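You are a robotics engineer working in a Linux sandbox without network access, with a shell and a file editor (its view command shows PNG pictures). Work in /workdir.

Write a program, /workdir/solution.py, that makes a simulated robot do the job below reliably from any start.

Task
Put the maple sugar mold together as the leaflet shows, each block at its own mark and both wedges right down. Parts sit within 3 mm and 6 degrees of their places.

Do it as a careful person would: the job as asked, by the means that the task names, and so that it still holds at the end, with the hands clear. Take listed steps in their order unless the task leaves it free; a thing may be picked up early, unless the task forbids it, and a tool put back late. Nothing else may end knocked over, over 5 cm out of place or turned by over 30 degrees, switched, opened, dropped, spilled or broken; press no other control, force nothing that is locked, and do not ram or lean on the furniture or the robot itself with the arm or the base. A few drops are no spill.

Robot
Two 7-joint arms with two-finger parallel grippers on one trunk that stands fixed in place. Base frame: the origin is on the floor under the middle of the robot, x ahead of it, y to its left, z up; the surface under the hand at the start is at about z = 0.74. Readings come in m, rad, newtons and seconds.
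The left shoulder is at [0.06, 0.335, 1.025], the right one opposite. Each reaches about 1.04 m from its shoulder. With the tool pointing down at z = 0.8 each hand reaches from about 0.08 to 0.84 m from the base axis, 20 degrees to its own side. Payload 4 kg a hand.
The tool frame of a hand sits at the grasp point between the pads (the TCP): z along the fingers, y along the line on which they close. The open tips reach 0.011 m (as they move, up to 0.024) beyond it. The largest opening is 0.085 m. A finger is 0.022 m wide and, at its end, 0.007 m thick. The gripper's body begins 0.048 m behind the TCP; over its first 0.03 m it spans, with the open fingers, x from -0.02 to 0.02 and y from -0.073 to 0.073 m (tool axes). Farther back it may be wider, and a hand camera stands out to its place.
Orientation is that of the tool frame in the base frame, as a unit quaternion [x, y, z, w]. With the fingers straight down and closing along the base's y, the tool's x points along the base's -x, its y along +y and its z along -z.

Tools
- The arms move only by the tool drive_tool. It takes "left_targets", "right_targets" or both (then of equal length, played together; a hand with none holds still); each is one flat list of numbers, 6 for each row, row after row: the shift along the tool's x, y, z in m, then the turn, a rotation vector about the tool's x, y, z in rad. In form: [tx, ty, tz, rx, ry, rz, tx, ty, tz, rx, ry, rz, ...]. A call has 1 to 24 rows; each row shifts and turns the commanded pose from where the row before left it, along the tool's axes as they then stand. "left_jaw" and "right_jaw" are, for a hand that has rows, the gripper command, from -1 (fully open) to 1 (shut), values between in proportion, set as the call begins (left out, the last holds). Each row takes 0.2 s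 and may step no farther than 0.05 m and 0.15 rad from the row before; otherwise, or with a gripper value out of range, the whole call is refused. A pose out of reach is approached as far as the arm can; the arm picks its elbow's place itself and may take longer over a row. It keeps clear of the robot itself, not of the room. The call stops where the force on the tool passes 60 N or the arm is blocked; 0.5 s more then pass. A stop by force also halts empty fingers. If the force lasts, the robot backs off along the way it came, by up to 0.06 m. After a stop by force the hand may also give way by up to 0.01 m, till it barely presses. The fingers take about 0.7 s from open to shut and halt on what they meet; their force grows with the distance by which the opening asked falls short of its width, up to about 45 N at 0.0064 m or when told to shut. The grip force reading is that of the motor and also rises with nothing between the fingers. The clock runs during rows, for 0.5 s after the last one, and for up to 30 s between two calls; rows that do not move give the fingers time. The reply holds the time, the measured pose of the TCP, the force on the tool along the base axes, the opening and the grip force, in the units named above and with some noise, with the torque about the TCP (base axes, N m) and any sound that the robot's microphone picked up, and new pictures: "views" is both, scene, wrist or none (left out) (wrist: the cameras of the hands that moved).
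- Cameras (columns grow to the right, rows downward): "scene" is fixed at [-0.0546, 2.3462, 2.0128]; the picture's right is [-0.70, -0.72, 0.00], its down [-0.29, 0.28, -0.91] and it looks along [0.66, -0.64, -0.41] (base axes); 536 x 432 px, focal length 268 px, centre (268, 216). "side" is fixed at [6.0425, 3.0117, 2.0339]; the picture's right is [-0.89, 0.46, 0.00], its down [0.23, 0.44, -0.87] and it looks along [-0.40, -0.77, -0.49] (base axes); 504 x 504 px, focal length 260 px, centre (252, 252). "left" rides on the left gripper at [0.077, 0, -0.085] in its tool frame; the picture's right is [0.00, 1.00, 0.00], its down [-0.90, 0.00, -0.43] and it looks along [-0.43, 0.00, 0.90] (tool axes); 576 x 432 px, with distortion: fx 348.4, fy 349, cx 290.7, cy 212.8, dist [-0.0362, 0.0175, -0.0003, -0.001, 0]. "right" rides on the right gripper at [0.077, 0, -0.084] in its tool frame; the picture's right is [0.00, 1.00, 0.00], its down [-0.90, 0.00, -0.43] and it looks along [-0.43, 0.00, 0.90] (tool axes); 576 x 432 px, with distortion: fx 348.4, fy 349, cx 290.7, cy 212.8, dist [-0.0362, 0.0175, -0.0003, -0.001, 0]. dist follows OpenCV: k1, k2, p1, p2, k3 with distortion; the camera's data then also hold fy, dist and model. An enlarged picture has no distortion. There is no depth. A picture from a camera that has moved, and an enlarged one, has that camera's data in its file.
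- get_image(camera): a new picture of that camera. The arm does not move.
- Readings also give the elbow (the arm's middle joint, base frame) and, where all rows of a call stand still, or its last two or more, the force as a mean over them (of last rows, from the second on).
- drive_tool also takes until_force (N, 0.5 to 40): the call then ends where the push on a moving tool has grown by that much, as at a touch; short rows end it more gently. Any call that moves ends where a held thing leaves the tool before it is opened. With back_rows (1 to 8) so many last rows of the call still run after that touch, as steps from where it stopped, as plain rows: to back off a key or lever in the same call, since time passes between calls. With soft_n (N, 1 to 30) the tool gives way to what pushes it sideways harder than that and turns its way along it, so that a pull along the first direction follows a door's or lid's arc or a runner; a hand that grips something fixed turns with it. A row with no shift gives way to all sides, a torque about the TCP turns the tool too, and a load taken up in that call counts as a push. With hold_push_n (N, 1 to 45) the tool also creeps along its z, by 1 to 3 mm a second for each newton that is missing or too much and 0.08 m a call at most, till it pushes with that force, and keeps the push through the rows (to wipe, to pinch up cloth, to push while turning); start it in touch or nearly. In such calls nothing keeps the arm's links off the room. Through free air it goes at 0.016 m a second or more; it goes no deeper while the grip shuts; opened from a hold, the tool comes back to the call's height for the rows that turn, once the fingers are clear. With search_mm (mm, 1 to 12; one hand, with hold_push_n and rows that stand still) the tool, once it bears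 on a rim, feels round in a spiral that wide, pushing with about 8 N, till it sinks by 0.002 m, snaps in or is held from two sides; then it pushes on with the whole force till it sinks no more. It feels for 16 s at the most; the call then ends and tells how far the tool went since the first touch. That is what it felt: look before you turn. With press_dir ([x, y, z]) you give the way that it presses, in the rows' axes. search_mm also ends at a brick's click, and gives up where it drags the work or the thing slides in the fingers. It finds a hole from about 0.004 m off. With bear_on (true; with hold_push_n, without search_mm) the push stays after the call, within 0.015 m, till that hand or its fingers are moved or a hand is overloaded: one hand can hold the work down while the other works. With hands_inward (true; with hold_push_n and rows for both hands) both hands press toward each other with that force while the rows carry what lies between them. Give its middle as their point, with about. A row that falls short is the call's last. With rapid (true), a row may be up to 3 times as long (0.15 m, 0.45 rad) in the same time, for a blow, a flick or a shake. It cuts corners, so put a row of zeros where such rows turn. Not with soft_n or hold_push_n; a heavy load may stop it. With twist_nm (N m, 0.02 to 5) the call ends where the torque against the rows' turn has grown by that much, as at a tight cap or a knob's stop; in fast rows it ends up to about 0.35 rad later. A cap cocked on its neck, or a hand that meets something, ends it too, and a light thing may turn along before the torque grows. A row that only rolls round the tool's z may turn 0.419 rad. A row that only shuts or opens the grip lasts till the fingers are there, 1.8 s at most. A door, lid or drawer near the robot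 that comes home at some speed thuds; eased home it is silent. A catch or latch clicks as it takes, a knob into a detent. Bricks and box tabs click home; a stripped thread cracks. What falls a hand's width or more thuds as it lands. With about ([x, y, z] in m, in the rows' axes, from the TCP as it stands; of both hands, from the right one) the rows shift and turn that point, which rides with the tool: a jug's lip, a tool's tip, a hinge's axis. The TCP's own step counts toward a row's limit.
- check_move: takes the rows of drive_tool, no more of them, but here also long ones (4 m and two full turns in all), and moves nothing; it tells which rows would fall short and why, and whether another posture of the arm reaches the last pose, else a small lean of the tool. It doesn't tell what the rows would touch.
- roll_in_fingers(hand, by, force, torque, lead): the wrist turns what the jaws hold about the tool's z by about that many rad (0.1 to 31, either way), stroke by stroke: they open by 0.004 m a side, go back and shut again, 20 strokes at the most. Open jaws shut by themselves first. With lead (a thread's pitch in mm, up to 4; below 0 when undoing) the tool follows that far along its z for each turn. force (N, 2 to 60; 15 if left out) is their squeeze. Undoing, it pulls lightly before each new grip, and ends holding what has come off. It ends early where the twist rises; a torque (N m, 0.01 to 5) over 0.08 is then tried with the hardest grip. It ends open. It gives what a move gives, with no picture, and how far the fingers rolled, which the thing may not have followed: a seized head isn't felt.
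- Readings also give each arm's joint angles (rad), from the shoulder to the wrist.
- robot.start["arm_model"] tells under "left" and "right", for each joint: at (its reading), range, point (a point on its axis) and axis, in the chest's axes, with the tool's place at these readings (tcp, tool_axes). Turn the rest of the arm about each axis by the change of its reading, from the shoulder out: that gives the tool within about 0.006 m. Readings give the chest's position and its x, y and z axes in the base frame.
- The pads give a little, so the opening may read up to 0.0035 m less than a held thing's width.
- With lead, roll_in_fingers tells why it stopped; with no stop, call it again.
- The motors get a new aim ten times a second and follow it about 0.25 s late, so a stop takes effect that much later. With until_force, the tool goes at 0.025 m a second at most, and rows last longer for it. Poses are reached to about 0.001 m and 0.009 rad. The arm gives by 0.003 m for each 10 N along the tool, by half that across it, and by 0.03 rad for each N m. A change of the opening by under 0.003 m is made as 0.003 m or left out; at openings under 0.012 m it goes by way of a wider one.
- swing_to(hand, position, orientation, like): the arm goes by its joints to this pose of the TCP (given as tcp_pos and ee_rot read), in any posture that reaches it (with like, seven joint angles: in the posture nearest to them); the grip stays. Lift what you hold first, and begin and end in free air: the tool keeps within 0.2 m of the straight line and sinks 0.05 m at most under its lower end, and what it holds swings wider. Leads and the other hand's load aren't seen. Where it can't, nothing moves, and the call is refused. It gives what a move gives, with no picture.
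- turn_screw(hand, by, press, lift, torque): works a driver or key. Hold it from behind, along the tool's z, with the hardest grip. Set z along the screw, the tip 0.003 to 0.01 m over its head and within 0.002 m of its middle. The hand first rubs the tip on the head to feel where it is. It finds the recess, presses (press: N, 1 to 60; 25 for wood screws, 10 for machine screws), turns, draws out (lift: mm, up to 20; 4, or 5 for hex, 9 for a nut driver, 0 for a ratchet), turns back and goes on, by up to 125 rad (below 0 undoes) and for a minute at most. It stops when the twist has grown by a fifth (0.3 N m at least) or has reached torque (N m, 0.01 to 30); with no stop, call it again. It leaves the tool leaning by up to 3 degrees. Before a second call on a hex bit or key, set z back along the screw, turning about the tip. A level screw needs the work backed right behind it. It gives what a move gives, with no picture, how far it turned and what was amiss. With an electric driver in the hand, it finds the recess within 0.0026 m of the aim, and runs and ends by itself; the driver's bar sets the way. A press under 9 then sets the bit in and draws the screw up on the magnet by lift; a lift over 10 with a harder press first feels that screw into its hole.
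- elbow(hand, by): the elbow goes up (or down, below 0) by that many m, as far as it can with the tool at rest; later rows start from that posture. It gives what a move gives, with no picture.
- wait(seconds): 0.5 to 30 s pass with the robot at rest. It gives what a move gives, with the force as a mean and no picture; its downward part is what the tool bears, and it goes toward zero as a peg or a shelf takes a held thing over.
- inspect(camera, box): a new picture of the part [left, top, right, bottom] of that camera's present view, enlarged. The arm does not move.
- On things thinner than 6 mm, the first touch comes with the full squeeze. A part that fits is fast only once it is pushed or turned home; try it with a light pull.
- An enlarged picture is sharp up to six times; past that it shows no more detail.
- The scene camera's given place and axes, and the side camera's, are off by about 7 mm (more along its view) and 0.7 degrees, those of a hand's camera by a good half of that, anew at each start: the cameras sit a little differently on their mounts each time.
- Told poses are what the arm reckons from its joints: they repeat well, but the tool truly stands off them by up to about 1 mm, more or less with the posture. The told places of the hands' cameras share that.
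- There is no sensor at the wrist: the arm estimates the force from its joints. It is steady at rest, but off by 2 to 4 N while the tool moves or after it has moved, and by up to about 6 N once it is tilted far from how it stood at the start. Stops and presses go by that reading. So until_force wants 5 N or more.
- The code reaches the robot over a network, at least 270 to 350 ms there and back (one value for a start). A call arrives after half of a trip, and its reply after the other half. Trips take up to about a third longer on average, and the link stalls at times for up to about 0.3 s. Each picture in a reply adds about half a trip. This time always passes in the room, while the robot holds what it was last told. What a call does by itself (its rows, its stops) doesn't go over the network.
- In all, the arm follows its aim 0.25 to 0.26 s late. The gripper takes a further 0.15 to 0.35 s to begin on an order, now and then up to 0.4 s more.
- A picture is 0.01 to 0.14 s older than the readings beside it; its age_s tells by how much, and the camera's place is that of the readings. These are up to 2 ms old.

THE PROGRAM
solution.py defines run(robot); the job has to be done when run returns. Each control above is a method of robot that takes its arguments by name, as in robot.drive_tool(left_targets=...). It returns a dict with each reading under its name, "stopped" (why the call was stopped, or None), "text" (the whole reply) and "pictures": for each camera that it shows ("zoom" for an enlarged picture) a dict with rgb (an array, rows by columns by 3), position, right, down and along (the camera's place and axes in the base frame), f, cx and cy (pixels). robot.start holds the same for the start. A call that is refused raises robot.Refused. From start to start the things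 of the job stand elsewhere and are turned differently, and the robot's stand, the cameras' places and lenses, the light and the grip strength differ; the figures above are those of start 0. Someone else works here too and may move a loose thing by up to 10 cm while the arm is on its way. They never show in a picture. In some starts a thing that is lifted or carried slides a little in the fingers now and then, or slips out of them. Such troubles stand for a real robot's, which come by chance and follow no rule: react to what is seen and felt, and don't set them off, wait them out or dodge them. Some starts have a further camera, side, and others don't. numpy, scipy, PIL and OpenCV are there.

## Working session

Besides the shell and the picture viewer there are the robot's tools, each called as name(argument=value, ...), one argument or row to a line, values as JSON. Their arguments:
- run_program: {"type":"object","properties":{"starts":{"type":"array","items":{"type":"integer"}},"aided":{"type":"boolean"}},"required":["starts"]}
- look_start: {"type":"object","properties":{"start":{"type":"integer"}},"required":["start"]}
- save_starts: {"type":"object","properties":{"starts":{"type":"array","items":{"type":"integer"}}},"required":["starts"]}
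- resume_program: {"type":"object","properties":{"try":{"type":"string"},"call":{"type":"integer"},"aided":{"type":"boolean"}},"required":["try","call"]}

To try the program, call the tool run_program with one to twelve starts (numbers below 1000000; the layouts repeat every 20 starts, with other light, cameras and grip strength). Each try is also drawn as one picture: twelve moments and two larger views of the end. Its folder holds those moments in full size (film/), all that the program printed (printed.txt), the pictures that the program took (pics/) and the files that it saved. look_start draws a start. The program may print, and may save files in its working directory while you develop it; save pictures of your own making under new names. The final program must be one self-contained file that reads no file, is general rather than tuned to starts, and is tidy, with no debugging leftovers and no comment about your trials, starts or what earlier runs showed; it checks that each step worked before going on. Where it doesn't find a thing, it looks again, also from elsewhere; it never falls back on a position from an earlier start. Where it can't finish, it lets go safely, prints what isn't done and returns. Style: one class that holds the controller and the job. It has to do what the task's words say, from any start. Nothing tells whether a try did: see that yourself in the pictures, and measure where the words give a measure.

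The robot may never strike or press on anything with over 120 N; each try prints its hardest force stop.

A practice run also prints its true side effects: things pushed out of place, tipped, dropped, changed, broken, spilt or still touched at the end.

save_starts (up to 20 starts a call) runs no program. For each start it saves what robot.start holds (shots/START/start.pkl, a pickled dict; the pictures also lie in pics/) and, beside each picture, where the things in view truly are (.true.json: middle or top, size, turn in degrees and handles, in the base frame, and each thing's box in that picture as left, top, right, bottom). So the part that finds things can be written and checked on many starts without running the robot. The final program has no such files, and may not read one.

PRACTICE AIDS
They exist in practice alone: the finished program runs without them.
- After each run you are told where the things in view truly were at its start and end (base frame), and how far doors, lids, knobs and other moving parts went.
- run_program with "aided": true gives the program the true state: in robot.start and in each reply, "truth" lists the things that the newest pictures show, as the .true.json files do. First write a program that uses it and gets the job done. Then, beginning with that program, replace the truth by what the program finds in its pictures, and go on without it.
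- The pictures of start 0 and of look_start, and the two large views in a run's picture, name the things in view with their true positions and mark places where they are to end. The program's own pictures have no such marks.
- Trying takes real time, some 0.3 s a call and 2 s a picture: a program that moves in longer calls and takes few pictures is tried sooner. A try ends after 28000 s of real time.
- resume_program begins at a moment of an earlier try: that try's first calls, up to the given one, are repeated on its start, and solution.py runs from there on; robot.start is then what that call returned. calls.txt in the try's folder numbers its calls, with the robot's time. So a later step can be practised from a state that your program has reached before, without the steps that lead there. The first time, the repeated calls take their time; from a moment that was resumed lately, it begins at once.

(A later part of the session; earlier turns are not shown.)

```bash
cd /workdir && cat src/e_job.py
```

```text
# ---------------------------------------------------------------- the job

TABLE = 0.74                    # about the table's height; it is measured at the base
HOVER = 0.07                    # from this far above a grasp the hand looks at the part
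PARKED = {hand: shift(0.38, 0.45 * way, 1.02) @ turn('z', 1.2 * way) @ DOWN for hand, way in HANDS.items()}

# Survey views for the left hand, mirrored for the right: aim x and y, distance, and heading and lean in degrees.
TOURS = [
    [(0.60, 0.34, 0.43, 12, 22), (0.60, 0.0, 0.40, -12, 34), (0.59, 0.0, 0.38, 35, 12), (0.58, 0.0, 0.36, 85, 25),
     (0.60, 0.33, 0.42, 70, 30)],
    [(0.44, 0.32, 0.40, 20, 5), (0.70, 0.36, 0.36, 5, 25), (0.68, 0.06, 0.36, -20, 28), (0.44, 0.0, 0.36, -50, 25),
     (0.42, 0.0, 0.34, 120, 12), (0.50, 0.36, 0.40, 110, 20)],
]


class MoldBuilder:
    """Finds the parts with the hand cameras and sets them into the mold, one by one, looking at every step.

    A step that goes wrong raises RuntimeError; the job then frees the hands, looks round and takes it up again.
    """

    def __init__(self, robot):
        self.robot, self.readings = robot, robot.start
        self.tool, self.told_mount, self.mount = {}, {}, {}
        self.note(robot.start)
        for hand in HANDS:
            self.told_mount[hand] = inverse(self.tool[hand]) @ self.camera_pose(robot.start['pictures'][hand])
        self.mount.update(self.told_mount)
        self.aim = dict(self.tool)
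        self.held = dict.fromkeys(HANDS)
        self.things, self.steps = [], leaflet_steps()
        self.table, self.calibrated = TABLE, False

    # ------------------------------------------------------------ what is known

    @property
    def base(self):
        return next((thing for thing in self.things if thing.kind == 'base'), None)

    def at_seat(self, name):
        return next((thing for thing in self.things if thing.seat and thing.seat.name == name), None)

    def open_seats(self):
        """The empty seats of the first step that is not finished."""
        for step in self.steps:
            seats = [seat for seat in step if not self.at_seat(seat.name)]
            if seats:
                return seats
        return []

    def bodies(self, *left_out):
        """Everything that stands on the table, as pairs of shape and pose."""
        return [(SHAPES[thing.kind], thing.pose) for thing in self.things
                if not any(thing is other for other in (*left_out, *self.held.values()))]

    def mold(self):
        return [thing for thing in self.things if thing.seat or thing.kind == 'base']

    def move_mold(self, pose):
        """Notes a new pose of the base, and so of all that sits on it."""
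        change = pose @ inverse(self.base.pose)
        for thing in self.mold():
            thing.pose = change @ thing.pose

    def seat_pose(self, seat):
        """Where the seat is now, going by the parts that it fits into."""
        pose = self.base.pose @ seat.pose
        mates = [self.at_seat(name) for name in seat.mates]
        twists = [twist_between(pose, mate.pose @ inverse(mate.seat.pose) @ seat.pose) for mate in mates]
        return nudged(pose, np.mean(twists, 0)) if twists else pose

    def room_for_hand(self, pose, gap, others):
        hand = hand_at(gap).whole
        return min(room_around(hand, pose, others), apply(pose, hand.corners)[:, 2].min() - self.table)

    # ------------------------------------------------------------ moving

    def note(self, reply):
        self.readings = reply
        for hand in HANDS:
            rotation = Rotation.from_quat(reply[f'{hand}_ee_rot']).as_matrix()
            self.tool[hand] = pose_of(reply[f'{hand}_tcp_pos'], rotation)

    def gap(self, hand):
        return self.readings[f'{hand}_finger_gap']

    def drive(self, hand, poses, gap=None, **options):
        """Drives through the poses and tells why it stopped early, if it did."""
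        rows = rows_through([self.aim[hand], *poses])
        if gap is not None:
            options[f'{hand}_jaw'] = float(np.clip(1 - 2 * gap / WIDEST, -1, 1))
        for first in range(0, len(rows), 24):
            self.note(self.robot.drive_tool(**{f'{hand}_targets': np.ravel(rows[first:first + 24]).tolist()}, **options))
            self.follow_aim(hand, poses[:first + 24][-1])
            thing = self.held[hand]
            if thing:
                thing.pose = self.tool[hand] @ thing.grip
                if self.gap(hand) < thing.width - 0.0045 and gap is None:
                    self.held[hand] = None
                    self.things.remove(thing)
                    raise RuntimeError(f'the {thing.kind} slipped out of the {hand} hand')
            if self.readings['stopped']:
                break
        return self.readings['stopped']

    def follow_aim(self, hand, asked):
        """Keeps track of the commanded pose, from which rows count; the tool itself scatters round it."""
        error = twist_between(asked, self.tool[hand])
        lost = self.readings['stopped'] or np.linalg.norm(error[:3]) > 0.004
        self.aim[hand] = nudged(asked, error * (1 if lost else 0.2))

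    def set_gap(self, hand, gap):
        self.drive(hand, [self.aim[hand]], gap)

    def settle(self, hand, target):
        """Goes gently to a nearby pose."""
        for _ in range(2):
            self.drive(hand, glide(self.aim[hand], target, step=0.012, swivel=0.05))
            if apart(self.tool[hand], target)[0] < 0.0015:
                return

    def feel_toward(self, hand, target, force, step=0.002):
        """Moves straight toward the target until something pushes back, and tells how far it still is."""
        self.drive(hand, glide(self.aim[hand], target, step=step), until_force=force)
        return apart(self.tool[hand], target)[0]

    def wound(self, hand, corners, step=0.04, swivel=0.14):
        """Poses through the corners, each stretch turning the way round that keeps the last joint in its range."""
        roll, start, poses = self.readings[f'{hand}_joint angles'][6], self.tool[hand], []
        for end in corners:
            swing = wrapped(bearing(hand, end) - bearing(hand, start))
            spins = wrapped(heading(end) - heading(start)) + 2 * np.pi * np.array([0, -1, 1])
            rolls = roll - HANDS[hand] * (spins - swing)
            best = np.argmin(0.15 * np.abs(spins) + 3 * np.maximum(np.abs(rolls) - 2.9, 0))
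            poses += glide(start, end, spins[best], step, swivel)
            roll, start = rolls[best], end
        return poses

    def in_reach(self, hand, corners):
        rows = rows_through([self.aim[hand], *self.wound(hand, corners, 0.3, 1.0)])
        try:
            reply = self.robot.check_move(**{f'{hand}_targets': np.ravel(rows[:24]).tolist()})
        except self.robot.Refused:
            return True
        return 'fall short' not in reply['text']

    def travel(self, hand, target, gap=None):
        """Goes to the target by the lowest way on which the hand and what it holds keep clear of everything."""
        start, thing, others = self.tool[hand], self.held[hand], self.bodies()
        opening = max(self.gap(hand), gap or 0)

        def room(pose):
            least = self.room_for_hand(pose, opening, others)
            return min(least, room_around(SHAPES[thing.kind], pose @ thing.grip, others)) if thing else least

        def aloft(pose, height, inward):
            pose = raised(pose, max(height - pose[2, 3], 0))
            wrist = wrist_from(hand, pose)
            spare = np.hypot(*wrist[:2]) - np.sqrt(max((ARM_LENGTH - 0.008) ** 2 - wrist[2] ** 2, 0.1))
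            return raised(pose, -max(spare, inward), unit(wrist * [1, 1, 0])) if height > 0 else pose

        needed, best = min(0.015, 0.9 * room(start), 0.9 * room(target)), (-np.inf, None)
        for inward, height in itertools.product((0, 0.06, 0.15), (0, *(self.table + np.arange(0.11, 0.28, 0.02)))):
            poses = self.wound(hand, [aloft(start, height, inward), aloft(target, height, inward), target])
            least = min(map(room, poses))
            if least > best[0]:
                best = least, poses
            if least >= needed:
                break
        if best[0] < min(needed, 0.002) - 0.002:
            raise RuntimeError(f'there is no clear way for the {hand} hand')
        self.drive(hand, best[1], gap)
        distance, angle = apart(self.tool[hand], target)
        if distance > 0.02 or angle > 0.15:
            raise RuntimeError(f'the {hand} hand did not get where it should: {self.readings["stopped"]}')

    def clear_way_for(self, hand):
        """Parks the other hand."""
        other = next(name for name in HANDS if name != hand)
        if apart(self.tool[other], PARKED[other])[0] > 0.03:
            self.travel(other, PARKED[other])

    # ------------------------------------------------------------ seeing

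    @staticmethod
    def camera_pose(picture):
        axes = np.array([picture['right'], picture['down'], picture['along']]).T
        return pose_of(picture['position'], Rotation.from_matrix(axes).as_matrix())

    def picture(self, hand):
        height, width = self.robot.start['pictures'][hand]['rgb'].shape[:2]
        picture = self.robot.inspect(camera=hand, box=[0, 0, width, height])['pictures']['zoom']
        tool = self.tool[hand] = self.camera_pose(picture) @ inverse(self.told_mount[hand])
        return Record(image=cv2.GaussianBlur(picture['rgb'].astype(np.float32), (0, 0), 0.7), hand=hand, tool=tool,
                      camera=tool @ self.mount[hand], focal=picture['f'], hand_bodies=[(hand_at(self.gap(hand)).jaws, tool)],
                      centre=np.array([picture['cx'], picture['cy']]) - 0.5)

    def look_at(self, hand, point, distance, yaw, lean):
        camera = shift(*point) @ turn('z', yaw) @ turn('y', -lean) @ DOWN @ turn('z', np.pi / 2) @ shift(z=-distance)
        self.travel(hand, camera @ inverse(self.mount[hand]), WIDEST)
        return self.picture(hand)

    def tour(self, stations):
        views = []
        for hand, way in reversed(HANDS.items()):
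            self.clear_way_for(hand)
            for x, y, distance, yaw, lean in stations:
                views.append(self.look_at(hand, (x, y * way, self.table), distance, yaw * way * DEG, lean * DEG))
        return views

    def missing(self):
        counts = {kind: count - sum(thing.kind == kind for thing in self.things) for kind, count in STOCK.items()}
        return {kind: count for kind, count in counts.items() if count}

    def survey(self):
        """Looks over the table, from further places if need be, until every part is accounted for."""
        views = []
        for stations in TOURS:
            views += self.tour(stations)
            self.take_stock(views)
            if not set(self.missing()) - set(FITTINGS):
                return

    def take_stock(self, views):
        """Checks the known things against the views, and searches them for the rest."""
        def search_space():
            space = colour_space(views, (0.2, -0.62, self.table + 0.002), (1.05, 0.62, self.table + 0.09))
            space.headroom = 0.02
            return space

        space = search_space()
        if not self.calibrated:
            for pose in find(views, space, 'base', 1, []):
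                twists, pose = calibrate(views, pose)
                self.mount = {hand: nudged(self.mount[hand], twists[hand]) for hand in HANDS}
                for view in views:
                    view.camera = view.tool @ self.mount[view.hand]
                self.things.append(Record(kind='base', pose=pose, seat=None))
                self.table, self.calibrated, space = pose[2, 3], True, search_space()
        for thing in [thing for thing in self.things if not thing.seat and thing.kind != 'base']:
            fit = best_fit(views, thing.kind, thing.pose, self.bodies(thing))
            thing.pose = fit.pose
            if fit.merit < 0.6:
                self.things = [other for other in self.things if other is not thing]
        for kind, count in self.missing().items():
            self.things += [Record(kind=kind, pose=pose, seat=None) for pose in find(views, space, kind, count, self.things)]

    def see_thing(self, view, thing, slack):
        """Finds a loose thing again near where it was."""
        shape, others = SHAPES[thing.kind], self.bodies(thing)
        fits = [fit_pose([view], shape, thing.pose, [wide, wide, 0.0015, 0.012, 0.012, 12 * wide], others)
                for wide in {0.002, slack}]
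        fit = max(fits, key=lambda fit: fit.support)
        if fit.support < 0.5:
            raise RuntimeError(f'the {thing.kind} is not where it was')
        thing.pose = fit.pose

    def see_held(self, view, thing):
        """Measures how the thing lies in the fingers."""
        shape, others, pads = SHAPES[thing.kind], self.bodies(), shift(z=tip_depth(thing.width) - 0.007)
        best = fit_pose([view], shape, view.tool @ thing.grip, [0.0015] * 3 + [0.02] * 3, others)
        if best.support < 0.65:
            slides = [shift(z=drop) @ pads @ turn('y', angle * DEG) @ inverse(pads)
                      for drop in (0, 0.006) for angle in (0, -8, 8, -18, 18)]
            fits = [fit_pose([view], shape, view.tool @ slide @ thing.grip, [0.003] * 3 + [0.04] * 3, others)
                    for slide in slides]
            best = max([best, *fits], key=lambda fit: fit.support + 0.08 * (fit is best))
        if best.support < 0.4:
            raise RuntimeError(f'the {thing.kind} cannot be made out in the hand')
        thing.pose, thing.grip = best.pose, inverse(view.tool) @ best.pose

    def see_mold(self, view, seat=None, also=()):
        """Finds the mold as a whole, and then the parts that the seat fits into."""
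        into, mold = inverse(self.base.pose), self.mold()
        whole = joined([(SHAPES[thing.kind], into @ thing.pose) for thing in mold])
        others = self.bodies(*mold) + [(SHAPES[thing.kind], thing.pose) for thing in self.held.values() if thing]
        fit = fit_pose([view], whole, self.base.pose, [0.002] * 3 + [0.003, 0.003, 0.012], others)
        if fit.support < 0.55:
            wider = fit_pose([view], whole, self.base.pose, [0.006, 0.006, 0.002, 0.003, 0.003, 0.04], others)
            fit = max(fit, wider, key=lambda each: each.support)
        if fit.support < 0.4:
            raise RuntimeError('the mold is not where it was')
        self.move_mold(fit.pose)
        for mate in map(self.at_seat, seat.mates if seat else ()):
            rest = others + [(SHAPES[thing.kind], thing.pose) for thing in mold if thing is not mate]
            spread = [0.0006, 0.0006, 0.0002, 0.002, 0.002, 0.003]
            mate.pose = fit_pose([view], SHAPES[mate.kind], mate.pose, spread, rest, search=False).pose

    # ------------------------------------------------------------ choosing a grasp

    @staticmethod
    def way_in(pose):
        """The upward direction along which the jaws slide on or off what they straddle."""
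        return unit(UP - pose[2, 1] * pose[:3, 1])

    def options(self, thing, goals, hands=HANDS):
        """All grasps that suit both the thing's pose and one of the goals (pose, lift, tag), cheapest first."""
        grasps, options = grasps_for(thing.kind), []
        picks = thing.pose @ grasps.poses
        for hand in hands:
            cost = grasps.costs + 0.5 * (strain(hand, picks) + strain(hand, raised(picks, 0.6 * HOVER)))
            cost[(picks[:, 2, 2] > -0.6) | (np.abs(picks[:, 2, 1]) > 0.5)] = np.inf
            for pose, lift, tag in goals:
                puts = pose @ grasps.poses
                total = cost + np.where(puts[:, 2, 2] < -0.6, strain(hand, raised(puts, lift)), np.inf)
                options += [Record(cost=total[index], hand=hand, thing=thing, goal=pose, lift=lift, tag=tag,
                                   grasp=grasps.poses[index], width=grasps.widths[index])
                            for index in np.argsort(total)[:300] if np.isfinite(total[index])]
        return options

    def fits_in(self, plan):
        """Chooses how far to open at both ends of the plan; tight room adds to its cost, and none makes it infinite."""
        thing, others = plan.thing, self.bodies(plan.thing)
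        if room_around(hand_at(plan.width).unpadded, plan.grasp, [(SHAPES[thing.kind], np.eye(4))]) < 0.003:
            return np.inf
        cost, openings = plan.cost, []
        for pose, plays in ((plan.goal, (0.005, 0.003)), (thing.pose, (0.011, 0.007, 0.004))):
            tool = pose @ plan.grasp
            shut = self.room_for_hand(tool, plan.width, others)
            if shut < 0.0015:
                return np.inf
            rooms = {play: min(shut, *(self.room_for_hand(raised(tool, height, self.way_in(tool)), plan.width + 2 * play, others)
                                       for height in (0, 0.02))) for play in plays if plan.width + 2 * play < WIDEST}
            play = max(rooms, key=lambda play: min(rooms[play], 0.004) + 0.3 * play)
            if rooms[play] < 0.001:
                return np.inf
            cost += 400 * max(0.0045 - rooms[play], 0) + 30 * (plays[0] - play)
            openings.append(plan.width + 2 * play)
        plan.parting, plan.opening = openings
        return cost

    def choose(self, options):
        """The cheapest option that has room for the hand and that the arm can follow."""
        queue = [(plan.cost, index, False) for index, plan in enumerate(options)]
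        heapq.heapify(queue)
        asked = 0
        while queue and asked < 12:
            cost, index, checked = heapq.heappop(queue)
            plan = options[index]
            if not checked:
                cost = self.fits_in(plan)
                if np.isfinite(cost):
                    heapq.heappush(queue, (cost, index, True))
                continue
            self.clear_way_for(plan.hand)
            pick, put = plan.thing.pose @ plan.grasp, plan.goal @ plan.grasp
            asked += 1
            if self.in_reach(plan.hand, [self.hover(plan), pick, self.hover(plan), raised(put, plan.lift), put]):
                return plan
        return None

    def hover(self, plan):
        pick = plan.thing.pose @ plan.grasp
        poses = [raised(pick, share * HOVER, self.way_in(pick)) for share in (1, 0.8, 0.6)]
        return next((pose for pose in poses if np.isfinite(strain(plan.hand, pose))), poses[-1])

    # ------------------------------------------------------------ picking and placing

    def grasp(self, plan):
        """Looks at the thing from just above, reaches down and shuts the jaws on it."""
        hand, thing = plan.hand, plan.thing
        self.travel(hand, self.hover(plan), plan.opening)
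        before = thing.pose
        self.see_thing(self.picture(hand), thing, 0.006)
        if apart(before, thing.pose)[0] > 0.003 and not np.isfinite(self.fits_in(plan)):
            raise RuntimeError(f'there is no room to grip the {thing.kind} as planned')
        way = self.way_in(thing.pose @ plan.grasp)
        self.settle(hand, raised(thing.pose @ plan.grasp, 0.03, way))
        self.see_thing(self.picture(hand), thing, 0.002)
        self.settle(hand, raised(thing.pose @ plan.grasp, 0.03, way))
        if self.feel_toward(hand, thing.pose @ plan.grasp, 9, 0.004) > 0.003:
            raise RuntimeError(f'the fingers met something on the way to the {thing.kind}')
        self.set_gap(hand, 0)
        if abs(self.gap(hand) - plan.width + 0.001) > 0.003:
            raise RuntimeError(f'the jaws did not close on the {thing.kind} as they should')
        thing.grip, thing.width = inverse(self.tool[hand]) @ thing.pose, plan.width
        thing.grip[1, 3] = inverse(plan.grasp)[1, 3]
        self.held[hand] = thing

    def lift(self, plan):
        hand, thing = plan.hand, plan.thing
        height = 0.012
        while height < 0.1 and room_around(SHAPES[thing.kind], raised(thing.pose, height), self.bodies()) < 0.006:
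            height += 0.006
        self.drive(hand, glide(self.tool[hand], raised(self.tool[hand], height), step=0.008))
        self.see_held(self.picture(hand), thing)

    def let_go(self, hand, gap, height=0.06):
        self.held[hand] = None
        self.set_gap(hand, gap)
        tool = self.tool[hand]
        self.drive(hand, glide(tool, raised(tool, height, self.way_in(tool)), step=0.012))

    def offset_from(self, seat, thing):
        """How far the thing's corners stand off the seat, along the base's axes, in the nearest of its like poses."""
        goal, corners = self.seat_pose(seat), SHAPES[thing.kind].corners
        offsets = [(apply(thing.pose @ same, corners) - apply(goal, corners)) @ self.base.pose[:3, :3]
                   for same in SYMMETRIES[thing.kind]]
        return min(offsets, key=lambda offset: np.abs(offset).sum())

    def sight(self, hand, seat):
        view = self.picture(hand)
        self.see_held(view, self.held[hand])
        self.see_mold(view, seat)

    def insert(self, hand, seat):
        """Lowers the held part through the seat's gates, lining it up by sight at each and feeling its way down."""
        thing = self.held[hand]

        def tool_for(height, x=0, y=0):
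            return shift(*self.base.pose[:3, :3] @ (x, y, height)) @ self.seat_pose(seat) @ inverse(thing.grip)

        self.travel(hand, tool_for(seat.gates[0, 0] + 0.018, *seat.gates[0, 1:]))
        self.sight(hand, seat)
        tries = [(0, 0), (0, 0), (1, 0), (-1, 0), (0, 1), (0, -1), (2, 0), (-2, 0), (0, 2), (0, -2)]
        for (height, *aside), floor in zip(seat.gates, [*(seat.gates[1:, 0] + 0.004), -0.001]):
            for number, nudge in enumerate(tries):
                place = aside + np.multiply(nudge, 0.0008)
                if number or height == seat.gates[0, 0]:
                    self.settle(hand, tool_for(height + 0.004, *place))
                    self.sight(hand, seat)
                self.settle(hand, tool_for(height + 0.003, *place))
                self.feel_toward(hand, tool_for(floor, *place), 7)
                self.sight(hand, seat)
                if self.offset_from(seat, thing)[:, 2].mean() < max(floor, 0) + 0.002:
                    break
            else:
                raise RuntimeError(f'the {seat.name} does not go in')

    def fill(self, seats):
        """Sets one part into one of these seats."""
        options = []
        for thing in [thing for thing in self.things if not thing.seat]:
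            goals = [(self.seat_pose(seat) @ same, seat.gates[0, 0] + 0.02, (seat, same))
                     for seat in seats if seat.kind == thing.kind for same in SYMMETRIES[thing.kind]]
            options += self.options(thing, goals) if goals else []
        plan = self.choose(options)
        if not plan:
            raise RuntimeError(f'there is no way to set the {seats[0].name}')
        hand, thing, (seat, same) = plan.hand, plan.thing, plan.tag
        thing.pose, plan.grasp, plan.goal = thing.pose @ same, same @ plan.grasp, plan.goal @ same
        self.grasp(plan)
        self.lift(plan)
        self.insert(hand, seat)
        self.let_go(hand, plan.parting)
        view = self.picture(hand)
        thing.seat = seat
        self.see_mold(view)
        thing.pose = fit_pose([view], SHAPES[thing.kind], thing.pose, [0.001] * 3 + [0.01] * 3, self.bodies(thing)).pose

    # ------------------------------------------------------------ the base

    def base_strain(self, pose):
        """How far the seats would lie beyond easy reach of the hands on their parts' sides, with the base so."""
        worst = 0.0
        for seat in itertools.chain(*self.steps):
            side = np.mean([thing.pose[1, 3] for thing in self.things if thing.kind == seat.kind] or [0])
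            offset = (pose @ seat.pose)[:2, 3] - SHOULDER['left' if side > 0 else 'right'][:2]
            worst = max(worst, np.linalg.norm(offset) - 0.67)
        return worst

    def draw_base_near(self):
        """Slides the base by its end wall to where all its seats are within easy reach, if they are not."""
        base, rng = self.base, np.random.default_rng(0)
        if self.base_strain(base.pose) < 0.015:
            return
        others, start = self.bodies(*self.mold()), base.pose
        needed = min(0.012, room_around(SHAPES['base'], start, others) - 0.001)

        def clear(one, other):
            return all(room_around(SHAPES['base'], pose, others) > needed for pose in glide(one, other, None, 0.02, 0.1))

        def somewhere(middle, spread):
            x, y, yaw = middle + rng.normal(size=3) * spread
            return nudged(start, [x - start[0, 3], y - start[1, 3], 0, 0, 0, yaw])

        ends = [somewhere((0.47, 0.0, 0), (0.06, 0.05, 0.4)) for _ in range(600)]
        ends = [end for end in ends if self.base_strain(end) <= 0 and apply(end, SHAPES['base'].corners)[:, 0].min() > 0.27]
        ends.sort(key=lambda end: np.dot(apart(start, end), (1, 0.1)))
        ends = [end for end in ends if room_around(SHAPES['base'], end, others) > 0.02][:25]
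        stops = [start] + [somewhere((start[0, 3] - 0.05, start[1, 3], 0), (0.05, 0.015, 0.25)) for _ in range(60)]
        ways = ((stop, end) for stop in stops if clear(start, stop) for end in ends if clear(stop, end))
        for stop, end in itertools.islice(ways, 6):
            plan = self.choose(self.options(base, [(end, 0.04, None)]))
            if plan:
                self.grasp(plan)
                tools = [self.tool[plan.hand], stop @ inverse(base.grip), end @ inverse(base.grip)]
                self.drive(plan.hand, [pose for one, other in zip(tools, tools[1:]) for pose in glide(one, other, None, 0.01, 0.04)])
                self.let_go(plan.hand, plan.parting)
                self.see_thing(self.picture(plan.hand), base, 0.006)
                return

    # ------------------------------------------------------------ the whole job

    def build(self):
        self.survey()
        self.draw_base_near()
        while self.open_seats():
            self.fill(self.open_seats())
        for hand in HANDS:
            self.clear_way_for(hand)


def run(robot):
    MoldBuilder(robot).build()
```

```bash
cd /workdir && cat dev/debug_tail.py dev/common.py dev/show.py dev/ed.py dev/make.sh; ls runs
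```

```text
# ======== development only
import pickle, time, traceback, sys
np.set_printoptions(precision=2, suppress=True, linewidth=200)
K6 = np.array([1e3] * 3 + [1 / DEG] * 3)
LOG = open('log.txt', 'w')
def log(*a): print(*a, file=LOG, flush=True)
STATE = Record(n=0, calls=0, view=None, job=None, depth=0)
def wrap_method(name, before=None, after=None):
    f = getattr(MoldBuilder, name)
    def g(self, *a, **k):
        if before: before(self, *a, **k)
        t = time.process_time()
        r = f(self, *a, **k)
        if after: after(self, r, time.process_time() - t, *a, **k)
        return r
    setattr(MoldBuilder, name, g)
def flush_view(self):
    v = STATE.view
    if v is None: return
    B = STATE.bodies
    pickle.dump(dict(camera=v.camera, tool=v.tool, focal=v.focal, centre=v.centre, hand=v.hand, gap=STATE.gap, bodies=B), open('v%03d.pkl' % v.n, 'wb'))
def snap(self): STATE.bodies = [(t.kind, t.pose.copy(), t.seat.name if t.seat else None) for t in self.things]; flush_view(self)
def after_picture(self, v, dt, hand):
    STATE.n += 1; v.n = STATE.n; STATE.view = v; STATE.gap = self.gap(hand); snap(self)
    log('  pic', v.n, hand)
wrap_method('picture', after=after_picture)
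_fit = fit_pose
def fit_pose(views, shape, guess, spread, others=(), search=True):
    r = _fit(views, shape, guess, spread, others, search)
    if len(views) == 1 and STATE.depth == 0:
        log('    fit', next((k for k, s in SHAPES.items() if s is shape), 'mold'), '%.2f' % r.support, r.count, twist_between(guess, r.pose) * K6)
    return r
def quiet(self, *a): STATE.depth += 1
def loud(self, r, dt, *a):
    STATE.depth -= 1; snap(self)
    log('stock %.0fs' % dt, 'missing', self.missing(), 'table %.4f' % self.table)
    for t in self.things: log('   ', t.kind, t.pose[:3, 3] * 1e3, Rotation.from_matrix(t.pose[:3, :3]).as_euler('ZYX', True), t.seat.name if t.seat else '')
wrap_method('take_stock', quiet, loud)
for _n in ('see_thing', 'see_held', 'see_mold'): wrap_method(_n, after=lambda self, *a, **k: snap(self))
def after_drive(self, r, dt, hand, poses, gap=None, **k):
    R = self.readings
    log('  drive t%.0f' % R['t'], hand[0], len(poses), 'err', twist_between(poses[-1], self.tool[hand]) * K6, 'F', np.array(R[hand + '_wrist_force']).round(1), 'gap %.1f' % (self.gap(hand) * 1e3), 'q7 %.1f' % R[hand + '_joint angles'][6], k or '', r or '', [l for l in R['text'].split('\n') if 'sound' in l.lower()] or '')
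wrap_method('drive', after=after_drive)
def after_choose(self, p, dt, options):
    if p is None: return log('CHOOSE none of', len(options), '%.1fs' % dt)
    T = p.thing.pose @ p.grasp
    log('CHOOSE', p.thing.kind, p.hand, p.tag[0].name if p.tag else None, 'cost %.2f' % p.cost, 'of', len(options), 'tip', (p.grasp @ shift(z=tip_depth(p.width)))[:3, 3] * 1e3, 'w %.0f open %.0f part %.0f' % (p.width * 1e3, p.opening * 1e3, p.parting * 1e3), 'lean %.0f' % (np.arccos(-T[2, 2]) / DEG), '%.1fs' % dt)
wrap_method('choose', after=after_choose)
wrap_method('in_reach', after=lambda self, r, dt, *a: r or log('  not in reach'))
def after_sight(self, r, dt, hand, seat):
    o = self.offset_from(seat, self.held[hand]) * 1e3; log('   offset', o.min(0), o.max(0))
wrap_method('sight', after=after_sight)
def after_fill(self, r, dt, seats):
    snap(self)
    for s in seats:
        t = self.at_seat(s.name)
        if t: o = self.offset_from(s, t) * 1e3; log('SEATED', s.name, o.min(0), o.max(0))
wrap_method('fill', after=after_fill)
_print = print
def print(*a, **k):
    _print(*a, **k)
    if 'file' not in k: _print('SAID', *a, file=LOG, flush=True)
def run(robot):
    job = MoldBuilder(robot)
    try:
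        job.build()
    except Exception as e:
        log(traceback.format_exc()); print('CRASH', repr(e))
    print('seated', sum(bool(t.seat) for t in job.things), 't', job.readings['t'], 'cpu %.0f' % time.process_time())
import sys,json,glob,pickle,os
src=''.join(open(f).read() for f in sorted(glob.glob('/workdir/src/[a-e]*.py')))
exec(src)
from PIL import Image
np.set_printoptions(precision=2,suppress=True,linewidth=170)
def view_from(p):
    cam=pose_of(p['position'],Rotation.from_matrix(np.array([p['right'],p['down'],p['along']]).T).as_matrix())
    rgb=p['rgb']; c=np.array([p['cx'],p['cy']])-0.5
    if 'dist' in p:
        K=np.array([[p['f'],0,c[0]],[0,p['fy'],c[1]],[0,0,1]]); K2=K.copy(); K2[1,1]=p['f']
        rgb=cv2.undistort(rgb,K,np.array(p['dist']),None,K2)
    return Record(rgb=rgb,image=cv2.GaussianBlur(rgb.astype(np.float32),(0,0),0.7),camera=cam,told=cam,focal=p['f'],centre=c,hand_bodies=[])
def load_pkl(f): return view_from(pickle.load(open(f,'rb'))[0])
def load_png(f):
    p=json.load(open(f[:-4]+'.json')); p['rgb']=np.array(Image.open(f).convert('RGB')); return view_from(p)
def overlay(view,bodies,k=2):
    im=cv2.resize(view.rgb,None,fx=k,fy=k,interpolation=cv2.INTER_CUBIC)
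    for sh,po in bodies:
        P=apply(po,sh.points); ok=unobstructed(view,apply(po,sh.probes),list(bodies)+list(view.hand_bodies))&(np.einsum('nki,ni->nk',sh.normals,sh.points-apply(inverse(po),view.camera[:3,3])).prod(1)<=0)
        for u in project(view,P[ok]):
            if np.abs(u).max()<5000: cv2.circle(im,tuple(np.rint(((u+.5)*k-.5)*16).astype(int).tolist()),12,(0,255,255),-1,cv2.LINE_AA,4)
    return im
def save(ims,cols,out,rot=True):
    h=max(i.shape[0] for i in ims); w=max(i.shape[1] for i in ims)
    W=np.zeros((h*((len(ims)+cols-1)//cols),w*cols,3),np.uint8)
    for i,im in enumerate(ims):
        if rot: im=im[::-1,::-1]
        W[(i//cols)*h:(i//cols)*h+im.shape[0],(i%cols)*w:(i%cols)*w+im.shape[1]]=im
    Image.fromarray(W).save(out,quality=90)
def P(x,y,z,yaw): return shift(x,y,z)@turn('z',yaw*DEG)
def rectify(view,plane,xs,ys,res=0.2):
    X,Y=np.meshgrid(np.arange(xs[0],xs[1],res),np.arange(ys[1],ys[0],-res))
    u=project(view,apply(plane,np.stack([X,Y,0*X],-1)*MM)).astype(np.float32)
    return cv2.remap(view.rgb,u,None,cv2.INTER_CUBIC)
def gridded(view,plane,xs,ys,res=0.2,g=10):
    im=rectify(view,plane,xs,ys,res); ov=im.copy()
    for x in np.arange(np.ceil(xs[0]/g)*g,xs[1],g):
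        u=int(round((x-xs[0])/res)); cv2.line(ov,(u,0),(u,im.shape[0]),(0,255,255),1); cv2.putText(im,'%d'%x,(u+2,12),0,0.4,(255,255,255),1); cv2.putText(ov,'%d'%x,(u+2,12),0,0.4,(255,255,255),1)
    for y in np.arange(np.ceil(ys[0]/g)*g,ys[1],g):
        v=int(round((ys[1]-y)/res)); cv2.line(ov,(0,v),(im.shape[1],v),(0,255,255),1); cv2.putText(im,'%d'%y,(2,v-2),0,0.4,(255,255,255),1); cv2.putText(ov,'%d'%y,(2,v-2),0,0.4,(255,255,255),1)
    return cv2.addWeighted(im,.65,ov,.35,0)
from scipy.spatial import cKDTree
def dimfit(build,params,groups,iters=5,free=None,show=None,spread=[.004]*3+[.01]*3):
    """groups: list of [views, pose, others]"""
    names=free or list(params)
    for it in range(iters):
        sh=build(**params); D=[]
        for n in names:
            s2=build(**{**params,n:params[n]+0.01}); d,i=cKDTree(np.c_[s2.points,np.abs(s2.directions)*1e-3]).query(np.c_[sh.points,np.abs(sh.directions)*1e-3]); dd=(s2.points[i]-sh.points)/0.01; dd[d>5e-5]=0; D.append(dd)
        D=np.stack(D,2); K=len(names); N=K+6*len(groups)
        A=[];b=[];w=[]
        for g,G in enumerate(groups):
            r=fit_pose(G[0],sh,G[1],spread,G[2] if len(G)>2 else (),search=it==0); G[1]=r.pose
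            if it==iters-1: print(' support %.2f'%r.support,end='')
            for v in G[0]:
                ch,st,sl=edge_profiles(v,sh,r.pose,G[2] if len(G)>2 else (),8,5000)
                off,wt=nearest_edges(st,np.zeros(len(ch)))
                row=np.zeros((len(ch),N)); row[:,:K]=np.einsum('ni,nik->nk',sl[:,:3]@r.pose[:3,:3],D[ch]); row[:,K+6*g:K+6*g+6]=sl
                A.append(row);b.append(off);w.append(wt)
        A=np.vstack(A);b=np.concatenate(b);w=np.concatenate(w);x=np.zeros(N)
        pr=np.r_[np.ones(K)*0.5,np.tile(np.array(spread)**-2.,len(groups))]
        for wd in (3,2,1.5,1,1):
            t=w/(1+((b-A@x)/wd)**2)**2; H=(A.T*t)@A+np.diag(pr); x=np.linalg.solve(H,A.T@(t*b))
        for i,n in enumerate(names): params[n]+=x[i]
        for g,G in enumerate(groups): G[1]=nudged(G[1],x[K+6*g:K+6*g+6])
    sd=np.sqrt(np.diag(np.linalg.inv(H)))
    print('\n',', '.join('%s %.2f(%.2f)'%(n,params[n],sd[i]) for i,n in enumerate(names)))
    return build(**params)
def L(r,*ns): return [load_pkl(glob.glob(f'/workdir/runs/{r:03d}_*/{n}.pkl')[0]) for n in ns]
def dataset(s):
    f=f'/workdir/runs/007_start{s}/views.pkl' if s else '/workdir/runs/006_start0/views.pkl'
    V=pickle.load(open(f,'rb'))[:11]; out=[]; truth=[]
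    for p in V:
        v=view_from(p); v.hand=p['hand']; v.tool=p['tool']; v.gap=p['gap']; out.append(v)
        for t in p.get('truth') or []:
            if not any(t['name']==u['name'] and np.abs(np.subtract(t['centre'],u['centre'])).max()<.004 for u in truth): truth.append(t)
    return out,truth
NAMES={'mold base':'base','tree block':'tree','heart block':'heart','star block':'star','divider':'divider','mold side':'side','yoke':'yoke','wedge':'wedge','mold frame board':'frame board','mold print board':'print board'}
def truth_pose(t):
    sh=SHAPES[NAMES[t['name']]]
    return P(*t['centre'],t['yaw'])@shift(*(-(sh.low+sh.high)/2))
STARTS=[0,2,4,6,7,10,14,16,17]
def reference():
    R=pickle.load(open('/workdir/dev/ref.pkl','rb'))
    H=make_shape(smooth=hand_solids(.085)[:7],step=50)
    for V,_ in R.values():
        for v in V: v.image=cv2.GaussianBlur(v.rgb.astype(np.float32),(0,0),0.7); v.hand_bodies=[(H,v.tool)]
    return R
def layout(s):
    T=[]
    for f in sorted(glob.glob(f'/workdir/shots/{s}/pics/*.true.json')):
        d=json.load(open(f)); d=d if isinstance(d,list) else d.get('things',d)
        for t in d:
            if 'centre' in t and not any(t['name']==u['name'] and np.abs(np.subtract(t['centre'],u['centre'])).max()<.004 for u in T): T.append(t)
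    return T
def plan_image(bodies,label='',k=420):
    im=np.full((int(k*.95),int(k*1.3),3),255,np.uint8)
    uv=lambda p:np.c_[(0.65-p[:,1])*k,(1.1-p[:,0])*k].astype(np.int32)
    col={'base':(230,180,100),'side':(190,80,50),'yoke':(70,40,20),'wedge':(255,0,255),'divider':(200,140,0),'leaflet':(200,200,200),'tree':(0,160,0),'heart':(255,0,0),'star':(220,220,0)}
    for n,p in sorted(bodies,key=lambda b:'board' not in b[0]):
        for i,so in enumerate(SHAPES[n].solids):
            h=cv2.convexHull(uv(apply(p,so))); cv2.fillConvexPoly(im,h,col.get(n,(150,180,220)))
            if n=='base' or 'board' in n: cv2.polylines(im,[h],True,(0,0,0))
    for g in (1,-1): cv2.circle(im,tuple(uv(np.array([[.06,.335*g]]))[0].tolist()),int(.70*k),(0,0,255))
    cv2.putText(im,label,(5,20),0,.7,(0,0,0),2); return im
def rundir(r,s): return glob.glob(f'/workdir/runs/{r:03d}_start{s}*')[0]
def runview(r,s,n):
    d=rundir(r,s); f=sorted(glob.glob(d+'/pics/*_zoom.png'),key=lambda f:int(os.path.basename(f).split('_')[0]))[n-1]; p=pickle.load(open(d+'/v%03d.pkl'%n,'rb'))
    rgb=np.array(Image.open(f).convert('RGB')); v=Record(rgb=rgb,image=cv2.GaussianBlur(rgb.astype(np.float32),(0,0),0.7),**p)
    v.hand_bodies=[(hand_at(v.gap).jaws,v.tool)]; return v
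# show.py run start [raw] n n n
exec(open('/workdir/dev/common.py').read())
r,s=map(int,sys.argv[1:3]); ims=[]
for a in sys.argv[3:]:
    v=runview(r,s,int(a.strip('r'))); k=1.3
    im=overlay(v,[] if 'r' in a else [(SHAPES[b[0]],b[1]) for b in v.bodies],k)[::-1,::-1].copy(); cv2.putText(im,a,(5,25),0,.8,(255,255,255),2); ims.append(im)
save(ims,min(3,len(ims)) if len(ims)!=4 else 2,'/workdir/pics/t.jpg',rot=False)
def edit(f,*pairs):
    p='/workdir/'+f; s=open(p).read()
    for a,b in zip(pairs[::2],pairs[1::2]):
        assert s.count(a)==1,(s.count(a),a)
        s=s.replace(a,b)
    open(p,'w').write(s)
def method(name,new,f='src/e_job.py',indent='    '):
    import re
    p='/workdir/'+f; s=open(p).read()
    a=s.index('\n'+indent+'def '+name+'(')+1
    m=re.compile(r'\n\n+(?='+indent+r'[^ \n])|\n\n+(?=[^ \n])').search(s,a)
    b=m.start() if m else len(s.rstrip('\n'))
    s=s[:a]+new.strip('\n')+s[b:] if new.strip() else s[:a].rstrip('\n')+s[b:]
    open(p,'w').write(s)
def function(f,name,new): method(name,new,f,'')
#!/bin/sh
cd /workdir; cat src/[a-e]_*.py > solution.py
[ "$1" = final ] || cat dev/debug_tail.py >> solution.py
python -m py_compile solution.py && wc -l solution.py
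002_start0
003_start0
004_start0
005_start0
006_start0
007_start10
007_start14
007_start16
007_start17
007_start2
007_start4
007_start6
007_start7
008_start0
009_start0
009_start3
```

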